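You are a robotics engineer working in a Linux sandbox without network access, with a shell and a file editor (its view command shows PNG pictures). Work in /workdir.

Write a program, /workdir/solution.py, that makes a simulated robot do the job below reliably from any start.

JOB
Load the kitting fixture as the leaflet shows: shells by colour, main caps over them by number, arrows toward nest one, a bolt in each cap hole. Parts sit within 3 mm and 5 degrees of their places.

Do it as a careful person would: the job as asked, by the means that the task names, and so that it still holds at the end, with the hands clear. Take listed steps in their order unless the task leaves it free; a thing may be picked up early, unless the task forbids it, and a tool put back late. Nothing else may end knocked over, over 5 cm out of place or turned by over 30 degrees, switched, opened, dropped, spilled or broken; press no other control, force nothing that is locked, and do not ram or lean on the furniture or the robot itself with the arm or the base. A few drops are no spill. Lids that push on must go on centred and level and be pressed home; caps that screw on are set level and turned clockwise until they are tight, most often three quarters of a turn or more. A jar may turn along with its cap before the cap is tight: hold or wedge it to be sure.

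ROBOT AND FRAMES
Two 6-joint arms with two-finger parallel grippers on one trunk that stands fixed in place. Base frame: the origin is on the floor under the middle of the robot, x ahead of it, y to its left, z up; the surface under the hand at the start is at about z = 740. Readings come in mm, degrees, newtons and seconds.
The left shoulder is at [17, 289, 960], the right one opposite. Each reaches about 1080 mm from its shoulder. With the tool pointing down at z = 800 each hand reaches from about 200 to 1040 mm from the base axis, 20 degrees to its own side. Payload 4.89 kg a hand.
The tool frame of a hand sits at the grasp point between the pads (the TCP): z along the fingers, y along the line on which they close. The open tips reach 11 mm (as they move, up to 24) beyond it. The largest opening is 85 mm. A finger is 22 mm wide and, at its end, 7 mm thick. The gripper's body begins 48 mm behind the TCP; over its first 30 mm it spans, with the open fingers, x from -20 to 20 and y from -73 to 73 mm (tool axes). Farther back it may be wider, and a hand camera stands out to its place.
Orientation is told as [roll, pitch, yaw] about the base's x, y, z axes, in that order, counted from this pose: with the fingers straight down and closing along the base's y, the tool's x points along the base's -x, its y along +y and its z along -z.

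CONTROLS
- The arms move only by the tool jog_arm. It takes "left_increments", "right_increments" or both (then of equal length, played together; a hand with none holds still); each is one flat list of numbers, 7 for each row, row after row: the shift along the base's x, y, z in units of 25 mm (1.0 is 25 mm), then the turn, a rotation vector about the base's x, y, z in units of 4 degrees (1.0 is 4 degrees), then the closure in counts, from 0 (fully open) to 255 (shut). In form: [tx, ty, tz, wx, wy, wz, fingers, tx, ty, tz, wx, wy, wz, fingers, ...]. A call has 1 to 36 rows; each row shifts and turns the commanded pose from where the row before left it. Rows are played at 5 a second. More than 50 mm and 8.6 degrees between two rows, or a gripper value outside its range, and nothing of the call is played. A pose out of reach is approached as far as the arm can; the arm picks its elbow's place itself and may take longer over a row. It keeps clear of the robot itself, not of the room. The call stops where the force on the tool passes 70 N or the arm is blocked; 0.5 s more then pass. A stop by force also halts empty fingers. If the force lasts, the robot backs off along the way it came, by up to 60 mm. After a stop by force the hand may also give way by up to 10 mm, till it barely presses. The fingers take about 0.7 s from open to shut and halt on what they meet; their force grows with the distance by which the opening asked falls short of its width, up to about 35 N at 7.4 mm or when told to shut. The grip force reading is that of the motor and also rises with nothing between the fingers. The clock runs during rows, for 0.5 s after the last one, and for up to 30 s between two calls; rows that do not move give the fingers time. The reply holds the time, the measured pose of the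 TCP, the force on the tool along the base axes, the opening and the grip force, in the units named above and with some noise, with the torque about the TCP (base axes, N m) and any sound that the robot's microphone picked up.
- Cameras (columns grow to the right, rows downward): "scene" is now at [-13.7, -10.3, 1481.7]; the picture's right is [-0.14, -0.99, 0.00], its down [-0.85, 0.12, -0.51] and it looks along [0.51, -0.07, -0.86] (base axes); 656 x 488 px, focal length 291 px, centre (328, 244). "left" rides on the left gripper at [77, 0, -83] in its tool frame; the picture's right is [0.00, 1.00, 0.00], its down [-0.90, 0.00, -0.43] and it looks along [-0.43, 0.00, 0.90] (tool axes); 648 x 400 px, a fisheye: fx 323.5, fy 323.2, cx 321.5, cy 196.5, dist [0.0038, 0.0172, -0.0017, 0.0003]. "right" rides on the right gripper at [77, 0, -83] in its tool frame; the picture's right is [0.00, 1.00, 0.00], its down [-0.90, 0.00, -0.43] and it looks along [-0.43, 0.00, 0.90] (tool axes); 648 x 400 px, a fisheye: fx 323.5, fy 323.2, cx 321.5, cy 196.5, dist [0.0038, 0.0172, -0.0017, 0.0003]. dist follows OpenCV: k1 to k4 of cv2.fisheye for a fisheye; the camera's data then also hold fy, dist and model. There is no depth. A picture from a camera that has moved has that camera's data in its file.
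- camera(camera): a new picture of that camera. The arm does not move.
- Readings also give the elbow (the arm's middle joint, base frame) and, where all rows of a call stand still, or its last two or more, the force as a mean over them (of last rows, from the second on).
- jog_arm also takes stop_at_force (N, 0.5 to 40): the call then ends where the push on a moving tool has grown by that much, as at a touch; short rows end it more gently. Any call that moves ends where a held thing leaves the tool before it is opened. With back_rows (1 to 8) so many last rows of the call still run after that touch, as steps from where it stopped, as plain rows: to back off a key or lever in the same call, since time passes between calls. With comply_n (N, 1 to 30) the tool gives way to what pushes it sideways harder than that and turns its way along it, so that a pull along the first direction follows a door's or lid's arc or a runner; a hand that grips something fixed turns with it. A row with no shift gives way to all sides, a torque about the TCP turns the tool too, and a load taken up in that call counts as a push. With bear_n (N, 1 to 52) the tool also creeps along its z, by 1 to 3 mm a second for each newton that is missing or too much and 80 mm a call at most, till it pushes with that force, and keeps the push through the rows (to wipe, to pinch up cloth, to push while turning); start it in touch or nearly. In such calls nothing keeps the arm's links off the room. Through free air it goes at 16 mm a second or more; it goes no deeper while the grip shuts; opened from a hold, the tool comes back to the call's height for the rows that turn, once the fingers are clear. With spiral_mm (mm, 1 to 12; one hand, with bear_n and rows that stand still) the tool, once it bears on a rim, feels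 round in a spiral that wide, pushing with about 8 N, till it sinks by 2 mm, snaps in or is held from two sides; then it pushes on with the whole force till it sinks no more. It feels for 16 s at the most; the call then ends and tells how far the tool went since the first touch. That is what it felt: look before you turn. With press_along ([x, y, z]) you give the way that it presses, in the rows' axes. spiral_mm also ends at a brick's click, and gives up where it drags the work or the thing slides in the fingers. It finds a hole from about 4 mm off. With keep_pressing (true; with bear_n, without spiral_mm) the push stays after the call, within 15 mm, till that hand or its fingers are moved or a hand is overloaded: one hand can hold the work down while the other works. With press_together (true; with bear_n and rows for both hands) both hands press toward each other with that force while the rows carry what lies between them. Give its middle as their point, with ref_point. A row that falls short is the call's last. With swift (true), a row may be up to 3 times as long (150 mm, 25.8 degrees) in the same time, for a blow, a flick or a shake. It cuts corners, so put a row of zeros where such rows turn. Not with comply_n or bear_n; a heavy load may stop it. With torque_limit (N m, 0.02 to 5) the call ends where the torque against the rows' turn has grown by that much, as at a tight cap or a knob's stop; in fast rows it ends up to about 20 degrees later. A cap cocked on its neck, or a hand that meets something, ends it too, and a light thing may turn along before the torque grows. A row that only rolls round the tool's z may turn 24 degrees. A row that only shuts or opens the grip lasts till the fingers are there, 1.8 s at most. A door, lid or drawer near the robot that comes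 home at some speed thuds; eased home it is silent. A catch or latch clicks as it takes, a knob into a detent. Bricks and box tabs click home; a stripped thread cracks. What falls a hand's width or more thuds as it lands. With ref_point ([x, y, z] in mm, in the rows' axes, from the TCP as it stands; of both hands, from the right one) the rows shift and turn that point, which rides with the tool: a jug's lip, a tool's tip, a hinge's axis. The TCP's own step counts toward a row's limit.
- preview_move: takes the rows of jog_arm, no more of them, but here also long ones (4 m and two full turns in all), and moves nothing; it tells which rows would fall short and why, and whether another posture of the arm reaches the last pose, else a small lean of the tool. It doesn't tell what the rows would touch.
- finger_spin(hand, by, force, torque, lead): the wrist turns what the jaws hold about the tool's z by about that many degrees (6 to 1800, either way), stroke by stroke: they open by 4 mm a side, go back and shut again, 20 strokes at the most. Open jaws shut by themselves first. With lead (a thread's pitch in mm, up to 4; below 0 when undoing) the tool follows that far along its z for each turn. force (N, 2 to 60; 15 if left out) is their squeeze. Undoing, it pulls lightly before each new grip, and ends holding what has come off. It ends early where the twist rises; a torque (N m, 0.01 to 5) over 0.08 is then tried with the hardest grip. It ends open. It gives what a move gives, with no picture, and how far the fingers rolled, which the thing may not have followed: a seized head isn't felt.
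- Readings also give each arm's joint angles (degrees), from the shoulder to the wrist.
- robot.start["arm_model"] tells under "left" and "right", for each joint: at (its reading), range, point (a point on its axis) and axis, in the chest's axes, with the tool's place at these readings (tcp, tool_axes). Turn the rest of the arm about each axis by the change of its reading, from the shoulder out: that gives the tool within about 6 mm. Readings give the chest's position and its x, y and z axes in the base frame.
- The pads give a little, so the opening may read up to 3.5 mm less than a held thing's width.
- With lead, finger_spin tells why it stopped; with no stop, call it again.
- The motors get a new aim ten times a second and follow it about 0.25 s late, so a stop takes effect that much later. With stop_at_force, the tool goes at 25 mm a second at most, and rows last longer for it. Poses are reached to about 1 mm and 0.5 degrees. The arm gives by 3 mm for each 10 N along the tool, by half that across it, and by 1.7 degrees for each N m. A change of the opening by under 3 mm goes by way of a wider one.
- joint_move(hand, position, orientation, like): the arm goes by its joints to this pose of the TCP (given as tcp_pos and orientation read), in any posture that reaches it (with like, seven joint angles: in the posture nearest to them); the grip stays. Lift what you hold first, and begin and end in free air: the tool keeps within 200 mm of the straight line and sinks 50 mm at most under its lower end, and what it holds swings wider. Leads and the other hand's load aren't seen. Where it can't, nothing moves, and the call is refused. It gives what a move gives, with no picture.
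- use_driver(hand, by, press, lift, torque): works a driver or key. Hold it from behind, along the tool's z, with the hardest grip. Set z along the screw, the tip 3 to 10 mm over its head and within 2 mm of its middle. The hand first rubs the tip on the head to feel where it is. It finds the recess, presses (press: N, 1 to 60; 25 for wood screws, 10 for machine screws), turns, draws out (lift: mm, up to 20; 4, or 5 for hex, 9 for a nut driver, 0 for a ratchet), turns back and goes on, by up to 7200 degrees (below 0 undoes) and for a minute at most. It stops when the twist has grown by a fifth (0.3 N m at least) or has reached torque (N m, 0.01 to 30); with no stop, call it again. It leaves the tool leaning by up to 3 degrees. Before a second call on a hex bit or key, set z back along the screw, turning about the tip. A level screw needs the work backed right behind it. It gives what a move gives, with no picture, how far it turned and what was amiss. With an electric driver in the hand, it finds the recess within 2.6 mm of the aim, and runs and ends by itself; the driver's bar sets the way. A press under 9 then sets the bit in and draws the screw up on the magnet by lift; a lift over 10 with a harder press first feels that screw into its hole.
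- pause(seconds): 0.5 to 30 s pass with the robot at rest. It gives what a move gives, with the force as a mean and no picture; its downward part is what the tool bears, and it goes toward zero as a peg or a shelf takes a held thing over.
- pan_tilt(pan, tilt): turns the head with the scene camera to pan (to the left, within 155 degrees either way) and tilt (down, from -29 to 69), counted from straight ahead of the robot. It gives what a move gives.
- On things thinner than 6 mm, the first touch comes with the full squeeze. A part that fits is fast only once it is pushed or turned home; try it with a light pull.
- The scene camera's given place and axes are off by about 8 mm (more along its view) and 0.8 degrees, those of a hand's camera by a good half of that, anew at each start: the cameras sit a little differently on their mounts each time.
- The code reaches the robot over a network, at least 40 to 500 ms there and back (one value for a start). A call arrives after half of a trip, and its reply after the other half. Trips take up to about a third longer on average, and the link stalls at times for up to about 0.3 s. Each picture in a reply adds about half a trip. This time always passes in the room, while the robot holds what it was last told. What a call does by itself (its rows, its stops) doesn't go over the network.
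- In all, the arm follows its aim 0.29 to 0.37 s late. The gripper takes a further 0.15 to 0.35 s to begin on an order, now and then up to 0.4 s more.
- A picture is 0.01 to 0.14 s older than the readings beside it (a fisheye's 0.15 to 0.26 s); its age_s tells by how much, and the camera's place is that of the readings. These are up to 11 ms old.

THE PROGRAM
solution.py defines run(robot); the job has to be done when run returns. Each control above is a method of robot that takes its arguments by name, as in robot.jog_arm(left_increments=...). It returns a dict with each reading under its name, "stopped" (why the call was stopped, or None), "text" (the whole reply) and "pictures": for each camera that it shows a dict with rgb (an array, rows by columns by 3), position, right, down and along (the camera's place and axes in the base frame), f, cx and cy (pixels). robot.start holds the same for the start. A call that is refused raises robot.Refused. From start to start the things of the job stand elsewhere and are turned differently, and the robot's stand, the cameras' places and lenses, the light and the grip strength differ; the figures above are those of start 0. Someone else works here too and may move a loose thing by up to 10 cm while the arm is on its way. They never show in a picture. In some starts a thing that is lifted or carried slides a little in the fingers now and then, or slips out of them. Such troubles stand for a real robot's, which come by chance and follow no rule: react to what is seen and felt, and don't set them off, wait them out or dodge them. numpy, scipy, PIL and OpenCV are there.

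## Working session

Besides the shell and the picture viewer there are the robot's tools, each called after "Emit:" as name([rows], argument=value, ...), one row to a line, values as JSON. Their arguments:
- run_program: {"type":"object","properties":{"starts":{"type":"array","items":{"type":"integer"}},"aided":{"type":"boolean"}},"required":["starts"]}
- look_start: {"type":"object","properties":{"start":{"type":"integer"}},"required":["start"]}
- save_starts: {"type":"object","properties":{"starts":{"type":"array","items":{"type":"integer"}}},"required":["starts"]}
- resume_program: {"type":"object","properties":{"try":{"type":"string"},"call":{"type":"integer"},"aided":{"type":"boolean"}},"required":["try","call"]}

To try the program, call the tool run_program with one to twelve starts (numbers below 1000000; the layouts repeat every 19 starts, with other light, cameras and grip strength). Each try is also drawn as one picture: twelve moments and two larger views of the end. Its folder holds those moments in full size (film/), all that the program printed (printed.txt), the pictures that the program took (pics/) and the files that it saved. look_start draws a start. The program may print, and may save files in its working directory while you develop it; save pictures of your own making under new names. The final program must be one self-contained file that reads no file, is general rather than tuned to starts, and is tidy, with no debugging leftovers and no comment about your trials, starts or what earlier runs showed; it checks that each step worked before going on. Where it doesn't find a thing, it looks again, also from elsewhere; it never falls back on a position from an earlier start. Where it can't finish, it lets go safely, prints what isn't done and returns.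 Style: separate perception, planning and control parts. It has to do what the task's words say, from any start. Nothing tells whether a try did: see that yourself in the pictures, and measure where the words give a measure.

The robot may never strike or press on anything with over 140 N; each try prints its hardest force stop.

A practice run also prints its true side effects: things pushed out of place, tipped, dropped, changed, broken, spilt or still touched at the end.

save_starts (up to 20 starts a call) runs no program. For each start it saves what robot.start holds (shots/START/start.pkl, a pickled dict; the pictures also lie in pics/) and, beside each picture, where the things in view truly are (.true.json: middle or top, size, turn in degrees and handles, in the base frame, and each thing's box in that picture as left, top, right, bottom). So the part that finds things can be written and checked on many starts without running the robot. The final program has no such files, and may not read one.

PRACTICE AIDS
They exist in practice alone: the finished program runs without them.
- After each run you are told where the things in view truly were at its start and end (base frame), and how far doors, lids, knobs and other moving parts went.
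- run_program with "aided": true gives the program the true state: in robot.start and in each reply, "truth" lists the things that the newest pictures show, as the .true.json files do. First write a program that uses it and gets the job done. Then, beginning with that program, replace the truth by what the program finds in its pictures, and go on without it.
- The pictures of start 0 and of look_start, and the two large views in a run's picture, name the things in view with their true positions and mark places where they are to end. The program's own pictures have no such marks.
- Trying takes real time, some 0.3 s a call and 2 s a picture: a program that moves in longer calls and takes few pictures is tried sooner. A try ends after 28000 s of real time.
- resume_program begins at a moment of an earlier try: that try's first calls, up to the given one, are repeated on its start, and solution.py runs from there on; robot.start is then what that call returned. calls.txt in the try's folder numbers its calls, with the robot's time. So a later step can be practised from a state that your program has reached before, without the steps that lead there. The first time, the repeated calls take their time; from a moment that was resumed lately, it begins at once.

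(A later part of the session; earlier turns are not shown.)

```bash
cd /workdir && cat src/p0_head.py src/p1_models.py
```

```text
"""Load the main-cap kitting fixture: five shells by colour, five caps by number, ten bolts.

The file has five parts: geometry, models, perception, planning and control; the job at its
end ties them together. Lengths are in mm, angles in degrees, forces in N. A pose is a 4 x 4
matrix, in the base frame unless it is said otherwise.
"""
from functools import cache
from itertools import islice, product

import cv2
import numpy as np
from scipy.ndimage import gaussian_filter1d
from scipy.optimize import linear_sum_assignment
from scipy.sparse.csgraph import dijkstra
from scipy.spatial import cKDTree
from scipy.spatial.transform import Rotation

# ======================================================================================
# Geometry
# ======================================================================================

X, Y, Z = np.eye(3)
FINGERS_DOWN = np.diag([-1.0, 1.0, -1.0])


def unit(vectors):
    return vectors / (np.linalg.norm(vectors, axis=-1, keepdims=True) + 1e-12)


def turn(rotation_vectors):
    """Rotation matrices from rotation vectors in degrees."""
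    vectors = np.asarray(rotation_vectors, float)
    return Rotation.from_rotvec(vectors.reshape(-1, 3), degrees=True).as_matrix().reshape(vectors.shape + (3,))


def turn_of(axes):
    """Rotation vectors in degrees from rotation matrices."""
    return Rotation.from_matrix(axes).as_rotvec(degrees=True)


def swing(start, end):
    """The smallest rotation that takes one direction to another."""
    axis = np.cross(start, end)
    angle = np.degrees(np.arctan2(np.linalg.norm(axis), start @ end))
    if np.linalg.norm(axis) < 1e-6:
        axis = np.cross(start, np.eye(3)[np.argmin(np.abs(start))])
    return turn(unit(axis) * angle)


def frame(place=(0, 0, 0), axes=np.eye(3)):
    """A pose, or a stack of poses, from places and axes."""
    place, axes = np.asarray(place, float), np.asarray(axes, float)
    pose = np.zeros(np.broadcast_shapes(place.shape[:-1], axes.shape[:-2]) + (4, 4))
    pose[..., :3, :3], pose[..., :3, 3], pose[..., 3, 3] = axes, place, 1
    return pose


def nudge(six):
    """The pose given by a shift and a rotation vector."""
    return frame(six[..., :3], turn(six[..., 3:]))


def shifted(pose, by):
    return frame(pose[..., :3, 3] + by, pose[..., :3, :3])


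def inverse(pose):
    return np.linalg.inv(pose)


def apply(pose, points):
    """Points of a frame, told in its parent frame; a stack of poses gives a stack of results."""
    place = pose[:3, 3] if pose.ndim == 2 else pose[..., None, :3, 3]
    return points @ np.swapaxes(pose[..., :3, :3], -1, -2) + place


def apart(first, second):
    """Distance and angle between two poses."""
    step = inverse(first) @ second
    return np.linalg.norm(step[:3, 3]), np.linalg.norm(turn_of(step[:3, :3]))


def angle_to(direction, other):
    return np.degrees(np.arccos(np.clip(direction @ other, -1, 1)))


def heading(direction):
    return np.degrees(np.arctan2(direction[..., 1], direction[..., 0]))


def wrapped(angle):
    return (angle + 180) % 360 - 180


def arc(radius, start, end, corners):
    angles = np.radians(np.linspace(start, end, corners))
    return radius * np.c_[np.cos(angles), np.sin(angles)]


def ring(radius, corners):
    return arc(radius, 0, 360, corners + 1)[:-1]


def rectangle(left, right, low, high):
    return np.array([(left, low), (right, low), (right, high), (left, high)], float)


# ======================================================================================
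# Models: what the things measure and look like
# ======================================================================================

RED, GREEN, BLUE, YELLOW, TINTED, WHITE, BEIGE, BLACK, GREY, METAL, BENCH, ANY = range(12)
COLOUR_NAMES = {RED: "red", GREEN: "green", BLUE: "blue", YELLOW: "yellow"}

BENCH_Z = 740.0
PLATE_TOP = 14.0
NEST_FLOOR = 34.0
NEST_Y = (186.0, 93.0, 0.0, -93.0, -186.0)
HOLE_X = 42.9
HOLE_TOP = 48.2
RACK_FLOOR = 8.0
RACK_TOP = 43.0
RACK_HOLES = [(x, y) for y in (27.5, -27.5) for x in (-110, -55, 0, 55, 110)]
BOLT_LENGTH = 93.0
SHANK_LENGTH = 80.0
ON_EDGE = frame(axes=np.array([X, Z, -Y]).T)


class Face:
    """A flat polygon, counter-clockwise from outside.

    For each side, `beyond` holds the normal of the next face where that has the same look, so
    that the side shows only in outline; None marks a side that always shows.
    """

    def __init__(self, corners, look, beyond=None):
        self.corners, self.look = corners, look
        self.following = np.roll(corners, -1, axis=0)
        self.normal = unit(np.cross(corners, self.following).sum(0))
        self.beyond = [-self.normal if n is None else n for n in beyond or [None] * len(corners)]

    def area_samples(self, step):
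        along = unit(self.following[0] - self.corners[0])
        basis = np.array([along, np.cross(self.normal, along)])
        flat = (self.corners - self.corners[0]) @ basis.T
        low, size = flat.min(0), np.ptp(flat, axis=0)
        counts = np.ceil(size / step).astype(int)
        grid = low + (np.indices(counts).reshape(2, -1).T + 0.5) * size / counts
        inside = np.zeros(len(grid), bool)
        for (u0, v0), (u1, v1) in zip(flat, np.roll(flat, -1, axis=0)):
            if v0 != v1:
                crossing = u0 + (grid[:, 1] - v0) * (u1 - u0) / (v1 - v0)
                inside ^= ((v0 > grid[:, 1]) != (v1 > grid[:, 1])) & (grid[:, 0] < crossing)
        points = self.corners[0] + grid[inside] @ basis
        return np.c_[points, np.tile([*self.normal, np.prod(size / counts), self.look], (len(points), 1))]

    def edge_samples(self, step):
        rows = []
        for start, end, beyond in zip(self.corners, self.following, self.beyond):
            length = np.linalg.norm(end - start)
            count = int(np.ceil(length / step))
            points = start + np.outer((np.arange(count) + 0.5) / count, end - start)
            shared = [*unit(end - start), *self.normal, *beyond, length / count, self.look]
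            rows.append(np.c_[points, np.tile(shared, (count, 1))])
        return np.vstack(rows)


def sticker(outline, look, pose):
    """One face in the x-y plane of a pose."""
    return [Face(apply(pose, np.c_[outline, np.zeros(len(outline))]), look)]


def prism(outline, low, high, look, pose=frame(), wall_looks=None, ends=(True, True)):
    """The faces of a counter-clockwise outline drawn out along the z of a pose."""
    count = len(outline)
    looks = wall_looks or [look] * count
    bottom, top = (apply(pose, np.c_[outline, np.full(count, z)]) for z in (low, high))
    up = pose[:3, 2]
    sides = np.roll(bottom, -1, axis=0) - bottom
    walls = unit(np.cross(sides, up))
    faces = []
    for i in range(count):
        before, after = i - 1, (i + 1) % count
        beyond = [-up if looks[i] == look else None, None, up if looks[i] == look else None, None]
        for slot, other, bend in ((1, after, sides[after] @ walls[i]), (3, before, sides[i] @ walls[before])):
            if looks[other] == looks[i]:
                beyond[slot] = walls[other] if bend < 0 else walls[i]
        faces.append(Face(np.array([bottom[i], bottom[after], top[after], top[i]]), looks[i], beyond))
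    if ends[0]:
        faces.append(Face(bottom[::-1], look, list(np.roll(walls[::-1], -1, axis=0))))
    if ends[1]:
        faces.append(Face(top, look, list(walls)))
    return faces


def block(left, right, near, far, low, high, look):
    return prism(rectangle(left, right, near, far), low, high, look)


def rounded(left, right, near, far, radius):
    centres = rectangle(left + radius, right - radius, near + radius, far - radius)
    return np.vstack([centre + arc(radius, 180 + 90 * i, 270 + 90 * i, 3) for i, centre in enumerate(centres)])


class Shape:
    """A rigid thing, sampled into points on its faces and points on its edges."""

    def __init__(self, body, stickers=(), step=2.0):
        area = np.vstack([face.area_samples(step) for face in body])
        marked = np.zeros(len(area), bool)
        if stickers:
            marks = np.vstack([face.area_samples(step) for face in stickers])
            area = area[cKDTree(marks[:, :3]).query(area[:, :3])[0] > 0.9 * step]
            marked = np.r_[np.zeros(len(area), bool), np.ones(len(marks), bool)]
            area = np.vstack([area, marks])
        self.points, self.normals, self.areas = area[:, :3], area[:, 3:6], area[:, 6]
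        self.looks = area[:, 7].astype(int)
        self.telling = np.where(marked | (self.looks < TINTED), 3.0, 1.0)
        edges = np.vstack([face.edge_samples(step) for face in [*body, *stickers]])
        self.edge_points, self.edge_ways, self.edge_normals, self.edge_beyond = np.split(edges[:, :12], 4, axis=1)
        self.edge_lengths, self.edge_looks = edges[:, 12], edges[:, 13].astype(int)
        corners = np.vstack([face.corners for face in body])
        self.corners = np.unique(corners.round(2), axis=0)
        self.middle = (corners.min(0) + corners.max(0)) / 2
        self.radius = np.linalg.norm(corners - self.middle, axis=1).max()
        outline = np.unique(self.edge_points.round(1), axis=0)
        self.solid = np.vstack([self.points, outline])

    def probes(self, count):
        """Evenly drawn indices of face points, and the weight that each stands for."""
        total = np.cumsum(self.areas * self.telling)
        jitter = np.random.default_rng(count).random(count)
        return np.searchsorted(total, (np.arange(count) + jitter) / count * total[-1]), total[-1] / count


def shell_shape(colour):
    """Origin on the axis of the arch, x along its chord, z toward its crown."""
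    outside = np.vstack([arc(26.5, 0, 33, 4)[:-1], arc(26.5, 33, 147, 13), arc(26.5, 147, 180, 4)[1:]])
    outline = np.vstack([outside, arc(24, 180, 0, 13)])
    looks = [colour if 3 <= i < 15 else METAL for i in range(len(outline))]
    return Shape(prism(outline, -9.5, 9.5, METAL, ON_EDGE, looks), step=1.5)


def on_crown(angle, radius):
    """A pose on a cap's crown, with z along the outward normal."""
    return frame(axes=turn(angle * Y)) @ frame(radius * Z)


# The numbers on a cap, two on its crown and one on each flank; each reads upward along its x.
CAP_LABELS = [on_crown(-14.2, 58.4), on_crown(14.2, 58.4)] + [
    frame((0, side * 11.4, 45.8), np.array([Z, side * X, side * Y]).T) for side in (-1, 1)]
CAP_ARROW = np.array([(-2.2, -10), (2.2, -10), (2.2, -1.3), (7, -1.3), (0, 9.7), (-7, -1.3), (-2.2, -1.3)])


def cap_shape():
    """Origin in the middle of the parting face, x through the holes, y along the arrow."""
    outline = np.vstack([[(31, 0)], arc(57.5, 57.4, 122.6, 9), [(-31, 0)], arc(26.5, 180, 0, 13)])
    bridge = prism(outline, -10.5, 10.5, GREY, ON_EDGE)
    body = [face for face in bridge if np.abs(face.corners[:, 0]).min() < 30.9]
    stickers = sticker(CAP_ARROW, YELLOW, frame(58.4 * Z))
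    for side, top, flank in zip((-1, 1), CAP_LABELS[:2], CAP_LABELS[2:]):
        boss = frame(side * HOLE_X * X)
        walls = prism(rounded(-11.75, 11.75, -11.75, 11.75, 4), 0, HOLE_TOP - 1, GREY, boss, ends=(True, False))
        body += [face for face in walls if face.normal[0] * side > -0.9]
        body += sticker(ring(11, 16), METAL, shifted(boss, HOLE_TOP * Z))
        stickers += sticker(ring(5.7, 12), BLACK, shifted(boss, HOLE_TOP * Z))
        stickers += sticker(rectangle(-6, 6, -8, 8), WHITE, top) + sticker(rectangle(-7, 7, -9, 9), WHITE, flank)
    return Shape(body, stickers)


def bolt_shape():
    """Origin at the tip, z toward the head."""
    shank = prism(ring(4.45, 12), 0, SHANK_LENGTH, BLACK, ends=(True, False))
    flange = prism(ring(10.4, 16), SHANK_LENGTH, SHANK_LENGTH + 2.5, BLACK, ends=(True, False))
    head = prism(ring(9.2, 12), SHANK_LENGTH + 2.5, BOLT_LENGTH, GREY, ends=(False, True))
    return Shape(shank + flange + head, step=1.5)


PATCH_PLACES = [np.array([-85, y - 15, PLATE_TOP + 0.3]) for y in NEST_Y]
LABEL_PLACES = [np.array([-85, y + 15, PLATE_TOP + 0.3]) for y in NEST_Y]
FIELD = rectangle(-11, 11, -13, 13)


def patches_shape(colours):
    return Shape([sticker(FIELD, colour, frame(place))[0] for colour, place in zip(colours, PATCH_PLACES)])


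def fixture_shape(colours):
    """Origin on the bench under the middle nest, x along the nests, y toward nest one."""
    body = prism(rounded(-100, 90, -246, 246, 8), 0, PLATE_TOP, BEIGE, ends=(False, True))
    stickers = []
    for y, colour, patch, label in zip(NEST_Y, colours, PATCH_PLACES, LABEL_PLACES):
        body += block(-68, 68, y - 28, y + 28, PLATE_TOP, NEST_FLOOR, GREY)
        body += prism(arc(24, 0, 180, 11), -8.3, 8.3, METAL, frame((0, y, NEST_FLOOR)) @ ON_EDGE)
        for way in (-1, 1):
            body += block(*sorted((way * 57, way * 66)), y - 22, y + 22, NEST_FLOOR, NEST_FLOOR + 14, METAL)
            for side in (-1, 1):
                cheek = sorted((y + side * 12.5, y + side * 22))
                body += block(*sorted((way * 38, way * 57)), *cheek, NEST_FLOOR, NEST_FLOOR + 14, METAL)
                lug = sorted((y + side * 12.3, y + side * 15))
                body += block(*sorted((way * 20, way * 26)), *lug, NEST_FLOOR, NEST_FLOOR + 6, METAL)
        stickers += sticker(FIELD, colour, frame(patch)) + sticker(FIELD, WHITE, frame(label))
    shape = Shape(body, stickers)
    beside = np.abs(shape.points[:, 1, None] - np.array(NEST_Y)).min(1) > 28
    covered = ~beside & (np.abs(shape.points[:, 0]) < 68) & (np.abs(shape.points[:, 2] - PLATE_TOP) < 0.1)
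    shape.areas[covered] = 0
    return shape


def rack_shape():
    """Origin on the bench under its middle, x along its rows."""
    foot = prism(rounded(-150, 150, -52, 52, 8), 0, RACK_FLOOR, BEIGE, ends=(False, True))
    holes = [sticker(ring(5.5, 12), BLACK, frame((x, y, RACK_TOP + 0.1)))[0] for x, y in RACK_HOLES]
    shape = Shape(foot + prism(rectangle(-128, 128, -44, 44), RACK_FLOOR, RACK_TOP, BLUE, ends=(False, True)), holes)
    under = (np.abs(shape.points[:, :2]) < (128, 44)).all(1) & (shape.looks == BEIGE)
    shape.areas[under] = 0
    return shape


def leaflet_shape():
    """The leaning board on its stand. Origin in the middle of its foot, x toward its back."""
    outline = np.array([(0, 0), (195, 0), (156, 264), (152, 264)], float)
    return Shape(prism(outline, -212, 212, WHITE, ON_EDGE), step=3.0)


def finger_reach(gap):
    """How far the finger tips stand beyond the TCP at an opening."""
    return np.interp(gap, (20, 35, 52, 85), (24.2, 23.0, 20.6, 11.0))


@cache
def gripper_shape(gap):
    """The fingers and palm at an opening, as the hand's own camera sees them; in the tool frame."""
    tip, inner = finger_reach(gap), gap / 2
    body = block(-20, 20, -36, 36, -80, -50, ANY)
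    for way in (90, 270):
        side = frame(axes=turn(way * Z)) @ ON_EDGE
        backing = [(inner + 7, tip - 44), (inner + 14, tip - 44), (inner + 14, tip - 11), (inner + 7, tip - 4)]
        elbow = min(inner + 50, 75)
        knuckle = [(inner + 2, tip - 46), (14, -50), (14, -72), (elbow, -72), (elbow, -60),
                   (inner + 32, tip - 42), (inner + 14, tip - 35), (inner + 3, tip - 37.5)]
        body += prism(rectangle(inner, inner + 7, tip - 37.5, tip), -11, 11, ANY, side)
        body += prism(np.array(backing), -8, 8, ANY, side) + prism(np.array(knuckle), -11, 11, ANY, side)
        body += prism(np.array([(12, -72), (inner + 16, tip - 52), (inner + 1, tip - 42), (6, -60)]), -19, 19, ANY, side)
    return Shape(body, step=1.4)


def box_points(left, right, near, far, low, high, step):
    """Points on the surface of a box."""
    sides = [np.linspace(a, b, int(np.ceil((b - a) / step)) + 1) for a, b in ((left, right), (near, far), (low, high))]
    points = np.stack(np.meshgrid(*sides), -1).reshape(-1, 3)
    return points[np.isclose(points, (left, near, low)).any(1) | np.isclose(points, (right, far, high)).any(1)]


HAND_BOXES = [(-20, 20, -75, 75, -100, -58), (-42, 42, -42, 42, -190, -70), (42, 94, -28, 28, -130, -72),
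              (-54, -42, -20, 20, -150, -76), (-60, 60, -60, 60, -300, -190)]
HAND_POINTS = np.vstack([box_points(*box, 16) for box in HAND_BOXES])


@cache
def hand_points(*gaps):
    """Points on the whole hand, with its fingers at each of the openings; in the tool frame."""
    points = [HAND_POINTS]
    for gap in gaps:
        tip, inner = finger_reach(gap), gap / 2
        finger = np.vstack([box_points(-11, 11, inner, inner + 7, tip - 36, tip, 6),
                            box_points(-8, 8, inner + 7, inner + 14, tip - 40, tip - 7, 8),
                            box_points(-18, 18, inner + 2, inner + 33, -60, tip - 41, 12)])
        points += [finger, finger * (1, -1, 1)]
    return np.vstack(points)


class Kind:
    """What all parts of one kind share.

    rests: ways to lie on the bench, upright first; spins: turns about z that change nothing;
    entry: how far over its seat it is still free; may_fall: how far over its seat, and over the
    bench, it may be let go.
    """

    def __init__(self, rests, spins, entry, may_fall):
        self.rests, self.spins, self.entry, self.may_fall = turn(np.array(rests)), spins, entry, may_fall


SHELL = Kind([0 * X, 90 * X, -90 * X, 180 * X], (0, 180), 14, (0, 14))
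CAP = Kind([0 * X, 90 * Y, -90 * Y, 90 * X, -90 * X, 165 * Y, -165 * Y], (0,), 19, (0, 3))
BOLT = Kind([85.7 * Y], range(0, 360, 30), HOLE_TOP + 5, (30, 4))


class Part:
    """A loose thing. Its label is a shell's colour or a cap's number; its pose is None while it is
    lost or in a hand, and `last_seen` is where it was."""

    def __init__(self, kind, shape, label=None):
        self.kind, self.shape, self.label = kind, shape, label
        self.pose = self.last_seen = None

    def __str__(self):
        if self.kind is SHELL:
            return f"{COLOUR_NAMES[self.label]} shell"
        return f"cap {self.label}" if self.kind is CAP else "bolt"

    def lose(self, near=None):
        self.last_seen, self.pose = apply(self.pose, self.shape.middle) if near is None else near, None


class Terrain:
    """The height of whatever stands on the bench, on a grid."""

    CELL, CORNER, SIZE = 2.0, np.array([0.0, -960.0]), (600, 960)

    def __init__(self, heights):
        self.heights, self.grown = heights, {0: heights}

    @classmethod
    def cells(cls, points):
        index = np.clip(((points[..., :2] - cls.CORNER) / cls.CELL).astype(int), 0, np.array(cls.SIZE) - 1)
        return index[..., 0], index[..., 1]

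    @classmethod
    def places(cls):
        return (np.moveaxis(np.indices(cls.SIZE), 0, -1) + 0.5) * cls.CELL + cls.CORNER

    def with_things(self, things):
        heights = self.heights.copy()
        for shape, pose, _ in things:
            points = apply(pose, shape.solid)
            np.maximum.at(heights, self.cells(points), points[:, 2].astype(np.float32))
        return Terrain(cv2.morphologyEx(heights, cv2.MORPH_CLOSE, np.ones((3, 3), np.uint8)))

    def at(self, points, margin=0):
        """The greatest height within a margin of each point, or the least for a margin below zero."""
        if margin not in self.grown:
            disc = cv2.getStructuringElement(cv2.MORPH_ELLIPSE, (2 * round(abs(margin) / self.CELL) + 1,) * 2)
            self.grown[margin] = (cv2.dilate if margin > 0 else cv2.erode)(self.heights, disc)
        return self.grown[margin][self.cells(points)]

    def clearance(self, poses, points, margin):
        """How far a body could sink at each pose before it touches."""
        placed = apply(poses.astype(np.float32), points.astype(np.float32))
        return (placed[..., 2] - self.at(placed, margin)).min(-1)


class World:
    """What is known of the bench: the fixed things, the parts, and where the parts belong."""

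    WORK_DEPTH = 380

    def __init__(self):
        self.fixed = {}
        self.parts, self.colours, self.digits = [], [], []
        self.inland = np.ones(Terrain.SIZE, np.float32)
        self.ground = Terrain(np.full(Terrain.SIZE, BENCH_Z, np.float32))

    @property
    def fixture(self):
        return self.fixed["fixture"][1]

    def set_bench(self, corners):
        """Keep the bench's outline; behind the work area stand stock and the back wall."""
        mask = np.zeros(Terrain.SIZE, np.uint8)
        cv2.fillConvexPoly(mask, np.int32(Terrain.cells(corners)).T[:, ::-1].copy(), 1)
        behind = (Terrain.places() - self.fixture[:2, 3]) @ self.fixture[:2, 0] - self.WORK_DEPTH
        mask[behind > 0] = 0
        self.inland = cv2.distanceTransform(mask, cv2.DIST_L2, 3) * Terrain.CELL
        heights = BENCH_Z + 140 * (behind > 0) + 900 * (behind > 110)
        self.ground = Terrain(heights.astype(np.float32)).with_things(self.fixed.values())

    def from_edge(self, points):
        """How far points lie inside the bench's outline."""
        return self.inland[Terrain.cells(points)]

    def loose(self, without=None):
        return [(p.shape, p.pose, None) for p in self.parts if p is not without and p.pose is not None]

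    def things(self, without=None):
        return [*self.fixed.values(), *self.loose(without)]

    def terrain(self, without=None):
        return self.ground.with_things(self.loose(without))

    def of_kind(self, kind):
        return [part for part in self.parts if part.kind is kind]

    def nest(self, index):
        return self.fixture @ frame((0, NEST_Y[index], NEST_FLOOR))

    def holes(self):
        """The seats of the bolts in the caps that are in place, the far row first."""
        caps = sorted((cap for cap in self.of_kind(CAP) if self.is_seated(cap)), key=lambda cap: cap.label)
        return [frame(apply(cap.pose, x * X), self.fixture[:3, :3]) for x in (HOLE_X, -HOLE_X) for cap in caps]

    def rack_holes(self):
        return [self.fixed["rack"][1] @ frame((x, y, RACK_FLOOR)) for x, y in RACK_HOLES]

    def seats(self, part):
        """All places where a part would be right."""
        if part.kind is SHELL:
            return [self.nest(i) for i, colour in enumerate(self.colours) if colour == part.label]
        if part.kind is CAP:
            return [self.nest(part.label - 1)] if part.label else []
        return self.holes()

    def vacant(self, seats, part):
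        others = [p.pose[:3, 3] for p in self.of_kind(part.kind) if p is not part and p.pose is not None]
        return [seat for seat in seats if all(np.linalg.norm(seat[:3, 3] - other) > 12 for other in others)]

    def is_seated(self, part):
        return part.pose is not None and any(sits_at(part, seat) for seat in self.seats(part))


def sits_at(part, seat):
    """Whether a part is in a seat, with room to spare on the 3 mm and 5 degrees that are allowed."""
    offset = inverse(seat) @ part.pose
    if part.kind is BOLT:
        entry = apply(offset, HOLE_TOP * Z) - HOLE_TOP * Z
        return np.linalg.norm(entry) < 3.5 and angle_to(offset[:3, 2], Z) < 6
    turned = min(apart(frame(axes=turn(spin * Z)), offset)[1] for spin in part.kind.spins)
    return np.linalg.norm(apply(offset, part.shape.middle) - part.shape.middle) < 2.4 and turned < 4
```

```bash
cd /workdir && cat src/p2_perception.py
```

```text
# ======================================================================================
# Perception: pictures, and fitting models to them
# ======================================================================================

# Seen from inside a face of each look, the change of (r, g, b) across its edge.
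EDGE_STEP = {
    RED: (-1, 0.5, 0.5), GREEN: (0.8, -0.6, 0.4), BLUE: (0.7, 0.3, -1), YELLOW: (-0.5, -0.5, 0.6),
    WHITE: (-0.4, -0.4, -0.4), BEIGE: (-0.7, -0.2, -0.2), BLACK: (0.6, 0.6, 0.6), GREY: (0.3, 0.5, 0.3),
}


def ramp(values, zero, one):
    return np.clip((values - zero) / (one - zero), 0, 1)


def colour_measures(tone):
    r, g, b = np.moveaxis(tone, -1, 0)
    return (r + g + b) / 3, (r - g) / (r + g + 0.1), ((r + g) / 2 - b) / ((r + g) / 2 + b + 0.1)


def likeness(tone, bench_redness):
    """For each look, how well each pixel of a balanced picture suits it (0 to 1)."""
    light, redness, yellowness = colour_measures(tone)
    suits = np.ones((ANY + 1,) + light.shape, np.float32)
    suits[RED] = ramp(redness, 0.12, 0.25) * ramp(yellowness, 0.45, 0.35)
    suits[GREEN] = ramp(redness / bench_redness, 1.6, 2.3) * ramp(yellowness, -0.05, 0.03) * ramp(light, 0.12, 0.2)
    suits[BLUE] = ramp(yellowness, -0.1, -0.2) * ramp(light, 0.16, 0.24)
    suits[YELLOW] = ramp(yellowness, 0.18, 0.3) * ramp(redness, 0.22, 0.14) * ramp(redness, -0.12, -0.06)
    suits[TINTED] = suits[:TINTED].max(0)
    plain = 1 - suits[TINTED]
    greenish = ramp(redness / bench_redness, 0.3, 0.6)
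    suits[BENCH] = plain * greenish * ramp(light, 0.26, 0.38)
    neutral = plain - suits[BENCH]
    suits[WHITE] = neutral * ramp(light, 0.45, 0.65)
    suits[BEIGE] = neutral * ramp(light + 2 * np.clip(yellowness, -0.05, 0.1), 0.38, 0.56)
    suits[BLACK] = plain * ramp(light, 0.38, 0.24)
    suits[GREY] = np.maximum(neutral * ramp(light, 0.66, 0.46), plain * ramp(light, 0.44, 0.32))
    suits[METAL] = np.maximum(neutral, 0.8 * plain * ramp(light, 0.65, 0.45)) * ramp(light, 0.06, 0.14)
    return suits.astype(np.float16)


class Camera:
    """What is learnt about a camera: how it sits on its mount, and the colour it gives white."""

    def __init__(self):
        self.mount = np.zeros(6)
        self.white = None


class View:
    """One picture with its camera, and what the known things should look like in it."""

    def __init__(self, picture, camera, grippers):
        self.camera, self.grippers = camera, grippers
        self.rgb = np.asarray(picture["rgb"], np.uint8)
        self.height, self.width = self.rgb.shape[:2]
        left, _, right = np.linalg.svd(np.array([picture[k] for k in ("right", "down", "along")], float).T)
        self.stated = frame(picture["position"], left @ right)
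        self.focal = np.float32([picture["f"], picture.get("fy", picture["f"])])
        self.centre = np.float32([picture["cx"], picture["cy"]])
        self.bend = [float(k) for k in picture["dist"]] if picture.get("model") == "fisheye" else None
        if camera.white is None:
            paleness = self.rgb.min(2)
            low, high = np.percentile(paleness, (96, 99))
            camera.white = self.rgb[(paleness >= low) & (paleness <= high)].mean(0)
        self.balance()

    def balance(self):
        """Take out the camera's colour cast, and set the exposure by the bench."""
        self.tone = self.rgb / self.camera.white.astype(np.float32)
        smooth = cv2.GaussianBlur(self.tone, (0, 0), 0.7)
        light, redness, yellowness = colour_measures(smooth[::3, ::3])
        bench = (redness < -0.035) & (redness > -0.2) & (np.abs(yellowness) < 0.08) & (light > 0.3)
        gain, bench_redness = 1.0, -0.08
        if bench.mean() > 0.04:
            gain, bench_redness = 0.68 / float(np.median(light[bench])), float(np.median(redness[bench]))
        self.tone *= gain
        self.suits = likeness(smooth * gain, bench_redness)
        self.depth = np.full((self.height, self.width), 1e4, np.float32)
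        self.explained = np.full_like(self.depth, 0.5)

    @property
    def pose(self):
        return self.stated @ nudge(self.camera.mount)

    def bent(self, angle):
        square = angle * angle
        k1, k2, k3, k4 = self.bend
        return 1 + square * (k1 + square * (k2 + square * (k3 + square * k4)))

    def pixels(self, local):
        """Where points of the camera's frame lie in the picture."""
        x, y, z = np.moveaxis(local, -1, 0)
        if self.bend is None:
            scale = 1 / np.maximum(z, 1e-3)
        else:
            radius = np.sqrt(x * x + y * y) + 1e-6
            angle = np.minimum(np.arctan2(radius, z), 1.6)
            scale = angle * self.bent(angle) / radius
        return np.stack([x * scale, y * scale], -1) * self.focal + self.centre

    def project(self, points):
        return self.pixels(apply(inverse(self.pose), points))

    def at_height(self, pixels, z):
        """Where the rays through pixels come down to a height; very far off if they do not."""
        flat = (pixels - self.centre) / self.focal
        if self.bend is not None:
            seen = np.linalg.norm(flat, axis=-1, keepdims=True) + 1e-9
            angle = seen
            for _ in range(5):
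                angle = seen / self.bent(angle)
            flat = flat * np.tan(np.minimum(angle, 1.5)) / seen
        pose = self.pose
        rays = flat @ pose[:3, :2].T + pose[:3, 2]
        return pose[:3, 3] + rays * ((z - pose[2, 3]) / np.minimum(rays[..., 2], -1e-3))[..., None]

    def cells(self, pixels):
        """Flat pixel indices, and which of them lie inside the picture."""
        u, v = pixels[..., 0] + 0.5, pixels[..., 1] + 0.5
        inside = (u > 2) & (u < self.width - 2) & (v > 2) & (v < self.height - 2)
        return np.where(inside, v.astype(np.int32) * self.width + u.astype(np.int32), 0), inside

    def sample(self, pixels):
        pixels = pixels.astype(np.float32)
        return cv2.remap(self.tone, pixels[..., 0], pixels[..., 1], cv2.INTER_LINEAR, None, cv2.BORDER_REPLICATE)

    def shows(self, points):
        """Which points lie in the picture and behind nothing that is known."""
        local = apply(inverse(self.pose), points)
        cells, inside = self.cells(self.pixels(local))
        return inside & (np.linalg.norm(local, axis=-1) < self.depth.take(cells) + 8)

    def patch(self, pose, xs, ys):
        """The picture as it lies on the x-y plane of a pose."""
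        x, y = np.meshgrid(xs, ys, indexing="ij")
        return self.sample(self.project(apply(pose, np.stack([x, y, 0 * x], -1))))

    def expect(self, things, world):
        """Draw the known things, to tell which pixels they explain and what they hide."""
        size = (self.height // 2 + 1, self.width // 2 + 1)
        depth, found = np.full(size, 1e4, np.float32), []
        to_camera = inverse(self.pose)
        for shape, pose, look in [*things, *self.grippers]:
            relative = to_camera @ pose
            local = apply(relative, shape.points)
            facing = (np.einsum("ij,ij->i", local, shape.normals @ relative[:3, :3].T) < 0) & (shape.areas > 0)
            cells, inside = self.cells(self.pixels(local[facing]))
            looks = shape.looks[facing][inside] if look is None else np.full(inside.sum(), look)
            found.append(np.c_[cells[inside] // self.width // 2, cells[inside] % self.width // 2, looks,
                               np.linalg.norm(local[facing][inside], axis=1)])
        found = np.vstack(found)
        (rows, columns, looks), distances = found[:, :3].astype(int).T, found[:, 3].astype(np.float32)
        np.minimum.at(depth, (rows, columns), distances)
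        small, large = np.ones((3, 3), np.uint8), np.ones((5, 5), np.uint8)
        depth = cv2.morphologyEx(depth, cv2.MORPH_OPEN, large)
        in_front = distances < cv2.dilate(depth, small)[rows, columns] + 4
        shown = np.zeros((ANY + 1,) + size, np.uint8)
        shown[looks[in_front], rows[in_front], columns[in_front]] = 1
        ground = self.at_height(np.moveaxis(np.indices(size)[::-1], 0, -1) * 2 + 0.5, BENCH_Z)
        shown[BENCH] = depth > 9e3
        shown[ANY] |= shown[BENCH] & (world.from_edge(ground) < 6)
        self.depth = self.doubled(depth)
        self.explained = np.full_like(self.depth, 0.3)
        for look in np.flatnonzero(shown.any((1, 2))):
            near = self.doubled(cv2.dilate(shown[look], large))
            self.explained = np.maximum(self.explained, near * self.suits[look])

    def doubled(self, half):
        return half.repeat(2, 0).repeat(2, 1)[:self.height, :self.width]


def evidence(views, shape, poses, count=400):
    """For each pose: how many more pixels the shape explains than the known things do alone,
    how many suit it, and how many it covers."""
    chosen, weight = shape.probes(count)
    points, normals = shape.points[chosen].astype(np.float32), shape.normals[chosen].astype(np.float32)
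    sums = np.zeros((3, len(poses)))
    for view in views:
        relative = (inverse(view.pose) @ poses).astype(np.float32)
        first = shape.looks[chosen] * view.depth.size
        for at in range(0, len(poses), 200):
            batch = relative[at:at + 200]
            local = apply(batch, points)
            eyes = -np.einsum("nji,nj->ni", batch[:, :3, :3], batch[:, :3, 3])
            facing = np.maximum(eyes @ normals.T - np.einsum("ij,ij->i", points, normals), 0)
            distance = np.sqrt(np.einsum("nij,nij->ni", local, local))
            cells, inside = view.cells(view.pixels(local))
            area = facing / distance ** 3 * (inside & (distance < view.depth.take(cells) + 8))
            suited = (area * view.suits.take(first + cells)).sum(1)
            found = [suited - (area * view.explained.take(cells)).sum(1), suited, area.sum(1)]
            sums[:, at:at + 200] += np.array(found) * weight * view.focal.prod()
    return sums


def varied(shape, poses, changes, axes):
    """Poses shifted along, and turned about, axes through the shape's middle."""
    pivots = frame(apply(poses, shape.middle[None])[..., 0, :], axes)
    return pivots @ nudge(changes) @ inverse(pivots) @ poses


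def climb(views, shape, poses, spread, axes=np.eye(3), plausibility=None, keep=12, rounds=10):
    """From many guesses, the few distinct poses that explain most, best first."""
    rng = np.random.default_rng(0)

    def merit(candidates, count):
        gain = evidence(views, shape, candidates, count)[0]
        return gain if plausibility is None else np.minimum(gain, gain * plausibility(candidates))

    def best_of(candidates, merits, most):
        marks = apply(candidates, shape.middle + shape.radius * np.eye(3)[[0, 2]]).reshape(-1, 6)
        chosen, merits = [], merits.copy()
        while len(chosen) < most and np.isfinite(merits.max()):
            chosen.append(merits.argmax())
            merits[np.abs(marks - marks[chosen[-1]]).max(1) < 0.25 * shape.radius] = -np.inf
        return candidates[chosen]

    poses = best_of(poses, merit(poses, 160), keep)
    for scale in np.geomspace(1, 0.1, rounds):
        changes = rng.normal(size=(len(poses), 40, 6)) * spread * scale * rng.uniform(0.3, 1, (1, 40, 1))
        changes[:, 0] = 0
        brood = varied(shape, poses[:, None], changes, axes)
        merits = merit(brood.reshape(-1, 4, 4), 300 if scale > 0.3 else 700).reshape(len(poses), -1)
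        parents = brood[np.arange(len(poses)), merits.argmax(1)]
        poses = best_of(parents, merits.max(1), max(3, int(0.75 * len(poses))))
    return poses


class Edges:
    """A shape's edges as one picture shows them, sought within `reach` pixels of a pose."""

    def __init__(self, view, shape, pose, reach):
        relative = inverse(view.pose) @ pose
        sight = inverse(relative)[:3, 3] - shape.edge_points
        facing, beyond = (np.einsum("ij,ij->i", sight, n) for n in (shape.edge_normals, shape.edge_beyond))
        chosen = np.flatnonzero((facing > 0) & (beyond < 0))
        chosen = chosen[view.shows(apply(pose, shape.edge_points[chosen]))]
        self.view, self.points = view, shape.edge_points[chosen]
        self.pixels, self.outward, self.weights = np.zeros((0, 2)), np.zeros((0, 2)), np.zeros(0)
        if len(chosen):
            pixels = view.pixels(apply(relative, self.points))
            ways = view.pixels(apply(relative, self.points + shape.edge_ways[chosen])) - pixels
            self.outward = unit(ways[:, ::-1] * (-1, 1))
            offsets, strength = self.steps(pixels, shape.edge_looks[chosen], reach)
            self.pixels = pixels + offsets[:, None] * self.outward
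            self.weights = strength * np.minimum(np.linalg.norm(ways, axis=1) * shape.edge_lengths[chosen], 4) / 4

    def steps(self, pixels, looks, reach):
        """How far outward of each pixel the fitting change of colour lies, and how clear it is."""
        offsets = np.arange(-reach - 3, reach + 3.01, 0.5)
        profiles = self.view.sample(pixels[:, None] + offsets[:, None] * self.outward[:, None])
        slopes = gaussian_filter1d(profiles, 1.6, axis=1, order=1) * 6
        response = np.linalg.norm(slopes, axis=2) / 2
        for look in set(looks) & set(EDGE_STEP):
            response[looks == look] = slopes[looks == look] @ np.float32(EDGE_STEP[look])
        before, here, after = response[:, 5:-7], response[:, 6:-6], response[:, 7:-5]
        peaks = np.sqrt(np.maximum(here, 0)) * (here >= before) * (here > after)
        best = np.arange(len(pixels)), (peaks / (1 + (offsets[6:-6] / reach) ** 2)).argmax(1)
        curve = np.minimum(before[best] - 2 * here[best] + after[best], -1e-6)
        between = np.clip(0.25 * (before[best] - after[best]) / curve, -0.25, 0.25)
        return offsets[6:-6][best[1]] + between, ramp(peaks[best] ** 2, 0.03, 0.15)

    def errors(self, pose):
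        return np.einsum("ij,ij->i", self.view.project(apply(pose, self.points)) - self.pixels, self.outward)


def fit_edges(errors_of, values, spread, weights, tolerance):
    """Gauss-Newton steps toward the values that make edge errors small and stray little from zero
    for their `spread`. Edges that stay much farther off than `tolerance` count little."""
    for _ in range(4):
        errors = errors_of(values)
        slopes = np.array([errors_of(values + 0.01 * step) - errors for step in np.eye(len(values))]) / 0.01
        trust = weights / (1 + (errors / tolerance) ** 2) ** 2
        stiffness = np.diag(np.maximum(spread, 0.01) ** -2.0)
        values = values - np.linalg.solve((slopes * trust) @ slopes.T + stiffness,
                                          (slopes * trust) @ errors + stiffness @ values)
    return values


def refine(views, shape, pose, spread, axes=np.eye(3), expected=None):
    """Fit a pose to the edges in the pictures; `spread` tells how far it may stray from the expected one."""
    expected = pose if expected is None else expected
    pivot = frame(apply(expected, shape.middle), axes)
    step = inverse(pivot) @ pose @ inverse(expected) @ pivot
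    change = np.r_[step[:3, 3], turn_of(step[:3, :3]), 0]
    for reach in (4, 3, 2):
        edges = [Edges(view, shape, varied(shape, expected, change[:6], axes), reach) for view in views]

        def errors_of(values):
            guess, blur_growth = varied(shape, expected, values[:6], axes), values[6]
            return np.concatenate([e.errors(guess) for e in edges]) + blur_growth

        weights = np.concatenate([e.weights for e in edges])
        change = fit_edges(errors_of, change, np.r_[spread, 0.3], weights, 0.7 * reach)
    return varied(shape, expected, change[:6], axes)
```

```bash
cd /workdir && cat src/p3_recognition.py
```

```text
# ======================================================================================
# Perception: finding the things
# ======================================================================================


class Sighting:
    """A pose found for a shape: the share of it that suits the pictures, the share that nothing
    else explains, and the pixels that it covers."""

    def __init__(self, views, shape, pose):
        gain, suited, self.area = evidence(views, shape, pose[None], 1500)[:, 0]
        self.pose, self.suits, self.adds = pose, suited / (self.area + 1), gain / (self.area + 1)

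    @property
    def is_good(self):
        return self.area > 100 and self.suits > 0.6 and self.adds > 0.03


def prepare(views, world, without=None, more=()):
    for view in views:
        view.expect([*world.things(without), *more], world)


def find_standing(views, shape, xs, ys, yaws):
    """The best place on a grid for a thing that stands upright on the bench."""
    x, y, yaw = (grid.ravel() for grid in np.meshgrid(xs, ys, yaws))
    guesses = frame(np.c_[x, y, np.full(len(x), BENCH_Z)], turn(np.outer(yaw, Z)))
    return Sighting(views, shape, climb(views, shape, guesses, np.array([14, 14, 0, 0, 0, 6]), rounds=16)[0])


def find_station(view, world):
    """Put the fixture, the bolt rack and the leaflet of the head's picture in the world; False if one is not seen."""
    fixture = fixture_shape([TINTED] * 5)
    found = find_standing([view], fixture, range(300, 850, 20), range(-350, 351, 16), range(-30, 31, 10))
    world.fixed = {"fixture": (fixture, found.pose, None)}
    x, y = found.pose[:2, 3]
    searches = [("rack", rack_shape(), None, (-250, 200), 600, range(-90, 90, 15)),
                ("leaflet", leaflet_shape(), ANY, (90, 300), 250, range(-30, 31, 10))]
    for name, shape, look, (near, far), aside, yaws in searches:
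        if found.is_good:
            prepare([view], world)
            found = find_standing([view], shape, x + np.arange(near, far, 20), y + np.arange(-aside, aside, 20), yaws)
            world.fixed[name] = (shape, refine([view], shape, found.pose, np.array([15, 15, 0, 0, 0, 5])), look)
    return found.is_good


def refine_fixed(views, world, name):
    """Improve the pose of the rack or the leaflet from the hands' pictures."""
    shape, pose, look = world.fixed.pop(name)
    prepare(views, world)
    spread = np.array([10, 10, 0, 0, 0, 2])
    pose = refine(views, shape, climb(views, shape, pose[None], spread, rounds=14)[0], spread)
    world.fixed[name] = (shape, pose, look)


def find_bench(views, world):
    """The corners of the bench's outline, from where its colour shows."""
    places = Terrain.places()[::4, ::4]
    points = np.concatenate([places, np.full(places.shape[:2] + (1,), BENCH_Z)], -1)
    green = np.zeros(places.shape[:2], np.uint8)
    for view in views:
        cells, inside = view.cells(view.project(points))
        green |= inside & (view.suits[BENCH].take(cells) > 0.6)
    green = cv2.morphologyEx(green, cv2.MORPH_OPEN, np.ones((5, 5), np.uint8))
    seen = places[green > 0]
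    local = (seen - world.fixture[:2, 3]) @ world.fixture[:2, :2]
    (near, right), (far, left) = np.percentile(local, (0.3, 99.7), axis=0)
    return rectangle(near - 4, far + 4, right - 4, left + 4) @ world.fixture[:2, :2].T + world.fixture[:2, 3]


def calibrate(views, world):
    """Fit the fixture's pose and the cameras' mounts together to the colour patches.

    Returns the pose, and the share of the patches' edges that it fits within a pixel.
    """
    shape, pose, _ = world.fixed["fixture"]
    patches, cameras = patches_shape([TINTED] * 5), list(dict.fromkeys(view.camera for view in views))
    edges = []
    for view in views:
        view.expect([], world)
        view.explained[:] = 0.5
        seen = climb([view], shape, pose[None], np.array([12, 12, 4, 0, 0, 1.5]), rounds=14)[0]
        view.expect([(shape, seen, None)], world)
        edges.append(Edges(view, patches, refine([view], patches, seen, np.array([5, 5, 5, 1, 1, 1])), 2))

    def adopt(values):
        for camera, mount in zip(cameras, values[3:].reshape(-1, 6)):
            camera.mount = mount
        return pose @ frame((*values[:2], 0), turn(values[2] * Z))

    def errors_of(values):
        fixture = adopt(values)
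        return np.concatenate([e.errors(fixture) for e in edges])

    values, spread = np.zeros(3 + 6 * len(cameras)), np.r_[30, 30, 5, np.tile([5, 5, 5, 0.6, 0.6, 0.6], len(cameras))]
    for tolerance in (40, 8, 2.5, 1):
        values = fit_edges(errors_of, values, spread, np.concatenate([e.weights for e in edges]), tolerance)
        if tolerance < 8:
            for view in views:
                view.expect([(shape, adopt(values), None)], world)
            edges = [Edges(view, patches, adopt(values), 2) for view in views]
    return adopt(values), np.mean(np.abs(errors_of(values)) < 1)


def fields(views, pose, half_sizes, step):
    """Each good view of a flat field in the x-y plane of a pose, with the pixels that it covers."""
    xs, ys = (np.arange(-half, half + 0.01, step) for half in half_sizes)
    corners = apply(pose, np.c_[rectangle(xs[0], xs[-1], ys[0], ys[-1]), np.zeros(4)])
    for view in views:
        if unit(view.pose[:3, 3] - pose[:3, 3]) @ pose[:3, 2] > 0.45 and view.shows(corners).all():
            yield view, view.patch(pose, xs, ys), cv2.contourArea(view.project(corners).astype(np.float32))


def balance_on_labels(views, fixture):
    """Set each camera's white by the fixture's number labels."""
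    for camera in {view.camera for view in views}:
        own = [view for view in views if view.camera is camera]
        whites = [np.percentile(patch, 70, axis=(0, 1)) for place in LABEL_PLACES
                  for _, patch, _ in fields(own, fixture @ frame(place), (9, 11), 1)]
        cast = np.median(whites, axis=0)
        camera.white = camera.white * cast / cast.mean()
        for view in own:
            view.balance()


def read_colours(views, fixture):
    """The colour of each nest's patch; None for one that is not clear."""
    colours = []
    for place in PATCH_PLACES:
        point = apply(fixture, place)
        votes = [view.suits[:TINTED].reshape(TINTED, -1)[:, view.cells(view.project(point))[0]]
                 for view in views if view.shows(point)]
        share = np.mean(votes, axis=0) if votes else np.zeros(TINTED)
        colours.append(int(share.argmax()) if share.max() > 0.5 else None)
    return colours


def glyph(patch):
    """A label's digit at a standard place and size, as a vector of length one."""
    light = patch.mean(2)
    paper, dark = np.percentile(light, (75, 4))
    ink = np.clip((paper - light) / (paper - dark + 0.02) - 0.25, 0, 0.75)
    moments = cv2.moments(ink)
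    mass = moments["m00"] + 1e-6
    scale = np.sqrt(moments["mu02"] / mass) / 6 + 1e-3
    warp = np.array([[scale, 0, moments["m10"] / mass - 12 * scale], [0, scale, moments["m01"] / mass - 14 * scale]])
    digit = cv2.warpAffine(ink, warp, (25, 29), flags=cv2.INTER_LINEAR | cv2.WARP_INVERSE_MAP)
    digit = cv2.GaussianBlur(digit, (0, 0), 1.0).ravel()
    return unit(digit - digit.mean())


def read_digits(views, fixture):
    """The nests' numbers as the fixture's labels show them, to compare the caps' numbers with."""
    found = [list(fields(views, fixture @ frame(place), (9.5, 10), 0.4)) for place in LABEL_PLACES]
    return np.array([unit(sum(glyph(patch) * area for _, patch, area in seen)) for seen in found])


def read_cap(views, world, pose):
    """A cap's pose with the arrow the right way round, and how well each number fits its labels.

    Both ways round fit the body alike. Labels that no view shows give no score.
    """
    xs, ys = np.meshgrid(np.arange(-9, 9.1, 0.5), np.arange(-10, 10.1, 0.5), indexing="ij")
    outline = CAP_ARROW.astype(np.float32)
    arrow = np.array([cv2.pointPolygonTest(outline, point, False) > 0 for point in zip(xs.ravel(), ys.ravel())])
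    pointing = unit(arrow * 1.0 - arrow[::-1])
    seen = fields(views, pose @ frame(58.4 * Z), (9, 10), 0.5)
    if sum(area * ramp(colour_measures(patch)[2], 0.1, 0.3).ravel() @ pointing for _, patch, area in seen) < 0:
        pose = pose @ frame(axes=turn(180 * Z))
    scores, total = np.zeros(5), 0
    for label in CAP_LABELS:
        for _, patch, area in fields(views, pose @ label, (5.4, 5.6), 0.25):
            if area > 120:
                scores, total = scores + area * (world.digits @ glyph(patch)), total + area
    return pose, scores / max(total, 1)


def resting(shape, axes, level=BENCH_Z):
    """Poses with given axes whose lowest point lies at a level, above the origin."""
    lowest = (axes[..., 2, :] @ shape.corners.T).min(-1)
    return frame(np.multiply.outer(level - lowest, Z), axes)


def settled(part, pose):
    """A pose that is nearly one of lying flat on the bench, made exactly so. A bolt, which is the
    same all round, gets the spin that puts its y level."""
    if part.kind is BOLT:
        axis = pose[:3, 2]
        level = unit(np.cross(Z, axis)) if angle_to(axis, Z) > 8 else swing(Z, axis) @ Y
        return frame(pose[:3, 3], np.array([np.cross(level, axis), level, axis]).T)
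    for rest in part.kind.rests:
        up = pose[:3, :3] @ rest[2]
        flat = resting(part.shape, swing(up, Z) @ pose[:3, :3])
        shift = apply(pose, part.shape.middle) - apply(flat, part.shape.middle)
        if angle_to(up, Z) < 5 and abs(shift[2]) < 3:
            return shifted(flat, shift * (1, 1, 0))
    return pose


def guesses_from(views, part, rng, count, anyhow):
    """Poses that put some point of a part on a pixel of its look that nothing known explains.

    It stands upright on the bench, or with `anyhow` lies in any way on anything.
    """
    shape, guesses = part.shape, []
    look = {SHELL: part.label, CAP: GREY, BOLT: BLACK}[part.kind]
    for view in views:
        odd = view.suits[look] - view.explained
        if anyhow and part.kind is SHELL:
            odd = np.maximum(odd, 0.6 * (view.suits[METAL] - view.explained))
        rows, columns = np.nonzero(cv2.erode(odd, np.ones((2, 2), np.uint8)) > 0.25)
        if len(rows):
            chosen = rng.choice(len(rows), count, p=odd[rows, columns] ** 3 / np.sum(odd[rows, columns] ** 3))
            rests = part.kind.rests[rng.integers(len(part.kind.rests), size=count) * anyhow]
            tipped = anyhow & (rng.random(count) < 0.6)
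            axes = turn(np.outer(rng.uniform(0, 360, count), Z)) @ rests
            axes = turn(rng.normal(size=(count, 3)) * 25 * tipped[:, None]) @ axes
            level = BENCH_Z + anyhow * rng.choice([0, 0, PLATE_TOP, NEST_FLOOR, RACK_TOP, 60], count)
            poses = resting(shape, axes, level)
            own = shape.points if anyhow else shape.points[shape.looks == look]
            points = np.einsum("nij,nj->ni", axes, own[rng.integers(len(own), size=count)]) + poses[:, :3, 3]
            hits = view.at_height(np.c_[columns, rows][chosen], points[:, 2])
            guesses.append(shifted(poses, hits - points))
    return np.concatenate(guesses) if guesses else np.zeros((0, 4, 4))


def find_upright(views, world, part):
    """The likeliest place of a part that stands upright on the bench, or None."""
    prepare(views, world, part)
    guesses = guesses_from(views, part, np.random.default_rng(0), 1500, False)
    guesses = guesses[(world.from_edge(guesses[:, :3, 3]) > 0) & (world.ground.at(guesses[:, :3, 3]) < BENCH_Z + 1)]
    if not len(guesses):
        return None
    spread = np.array([5, 5, 0, 0, 0, 12])
    found = [Sighting(views, part.shape, pose) for pose in climb(views, part.shape, guesses, spread)]
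    best = max(found, key=lambda sighting: sighting.is_good * sighting.adds * sighting.area)
    return Sighting(views, part.shape, refine(views, part.shape, best.pose, spread)) if best.is_good else None


def find_fallen(views, world, part, near, within):
    """The likeliest pose of a part that lies anyhow within a distance of a point, or None."""
    prepare(views, world, part)
    shape, terrain = part.shape, world.terrain(part)
    points = shape.points[shape.probes(120)[0]]

    def plausibility(poses):
        placed = apply(poses, points)
        sunk = ramp(terrain.at(placed, -2) - placed[..., 2], 2, 8).mean(1)
        afloat = np.maximum((placed[..., 2] - terrain.at(placed, 4)).min(1) - 3, 0)
        return np.exp(-6 * sunk) / (1 + (afloat / 6) ** 2)

    guesses = guesses_from(views, part, np.random.default_rng(len(views)), 12000, True)
    middles = apply(guesses, shape.middle[None])[:, 0]
    guesses = guesses[(np.linalg.norm((middles - near)[:, :2], axis=1) < within) & (world.from_edge(middles) > 0)]
    guesses = guesses[np.argsort(-plausibility(guesses), kind="stable")[:12000]]
    poses = np.zeros((0, 4, 4))
    if len(guesses):
        poses = climb(views, shape, guesses, np.array([6, 6, 5, 12, 12, 12]), np.eye(3), plausibility, 40, 14)
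        poses = climb(views, shape, poses, np.array([3, 3, 3, 12, 12, 12]), np.eye(3), plausibility, 4, 10)
    found = [Sighting(views, shape, refine(views, shape, pose, np.array([2, 2, 2, 4, 4, 4]))) for pose in poses]
    if part.kind is BOLT and views:
        holes = world.vacant(world.holes() + world.rack_holes(), part)
        found += [Sighting(views, shape, hole) for hole in holes if np.linalg.norm((hole[:3, 3] - near)[:2]) < within]
    found = [sighting for sighting in found if sighting.is_good]
    return max(found, key=lambda sighting: sighting.adds * sighting.area, default=None)


def track(views, world, part, pose, spread):
    """Find a part again near a pose."""
    prepare(views, world, part)
    spread = np.asarray(spread, float)
    near = climb(views, part.shape, pose[None], spread, rounds=7)[0]
    return Sighting(views, part.shape, refine(views, part.shape, near, spread, expected=pose))


def find_in_hand(view, world, part, tool, held):
    """How a part sits between the fingers, as a sighting in the base frame. The pads leave it free
    only to slide along them and to turn about the line on which they close."""
    prepare([view], world, part)
    axes, expected = tool[:3, :3], tool @ held
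    pivots = tool @ nudge(np.array([(0, 0, z, 0, tilt, 0) for z in (0, 6, 12) for tilt in range(-30, 31, 6)], float))
    near = climb([view], part.shape, pivots @ held, np.array([3, 0, 3, 0, 5, 0]), axes, keep=5, rounds=8)[0]
    spread = np.array([3, 0.4, 3, 0.7, 8, 0.7])
    found = [Sighting([view], part.shape, refine([view], part.shape, pose, spread, axes, expected))
             for pose in (expected, near)]
    return found[1] if found[1].adds * found[1].area > found[0].adds * found[0].area + 0.02 * found[0].area else found[0]
```

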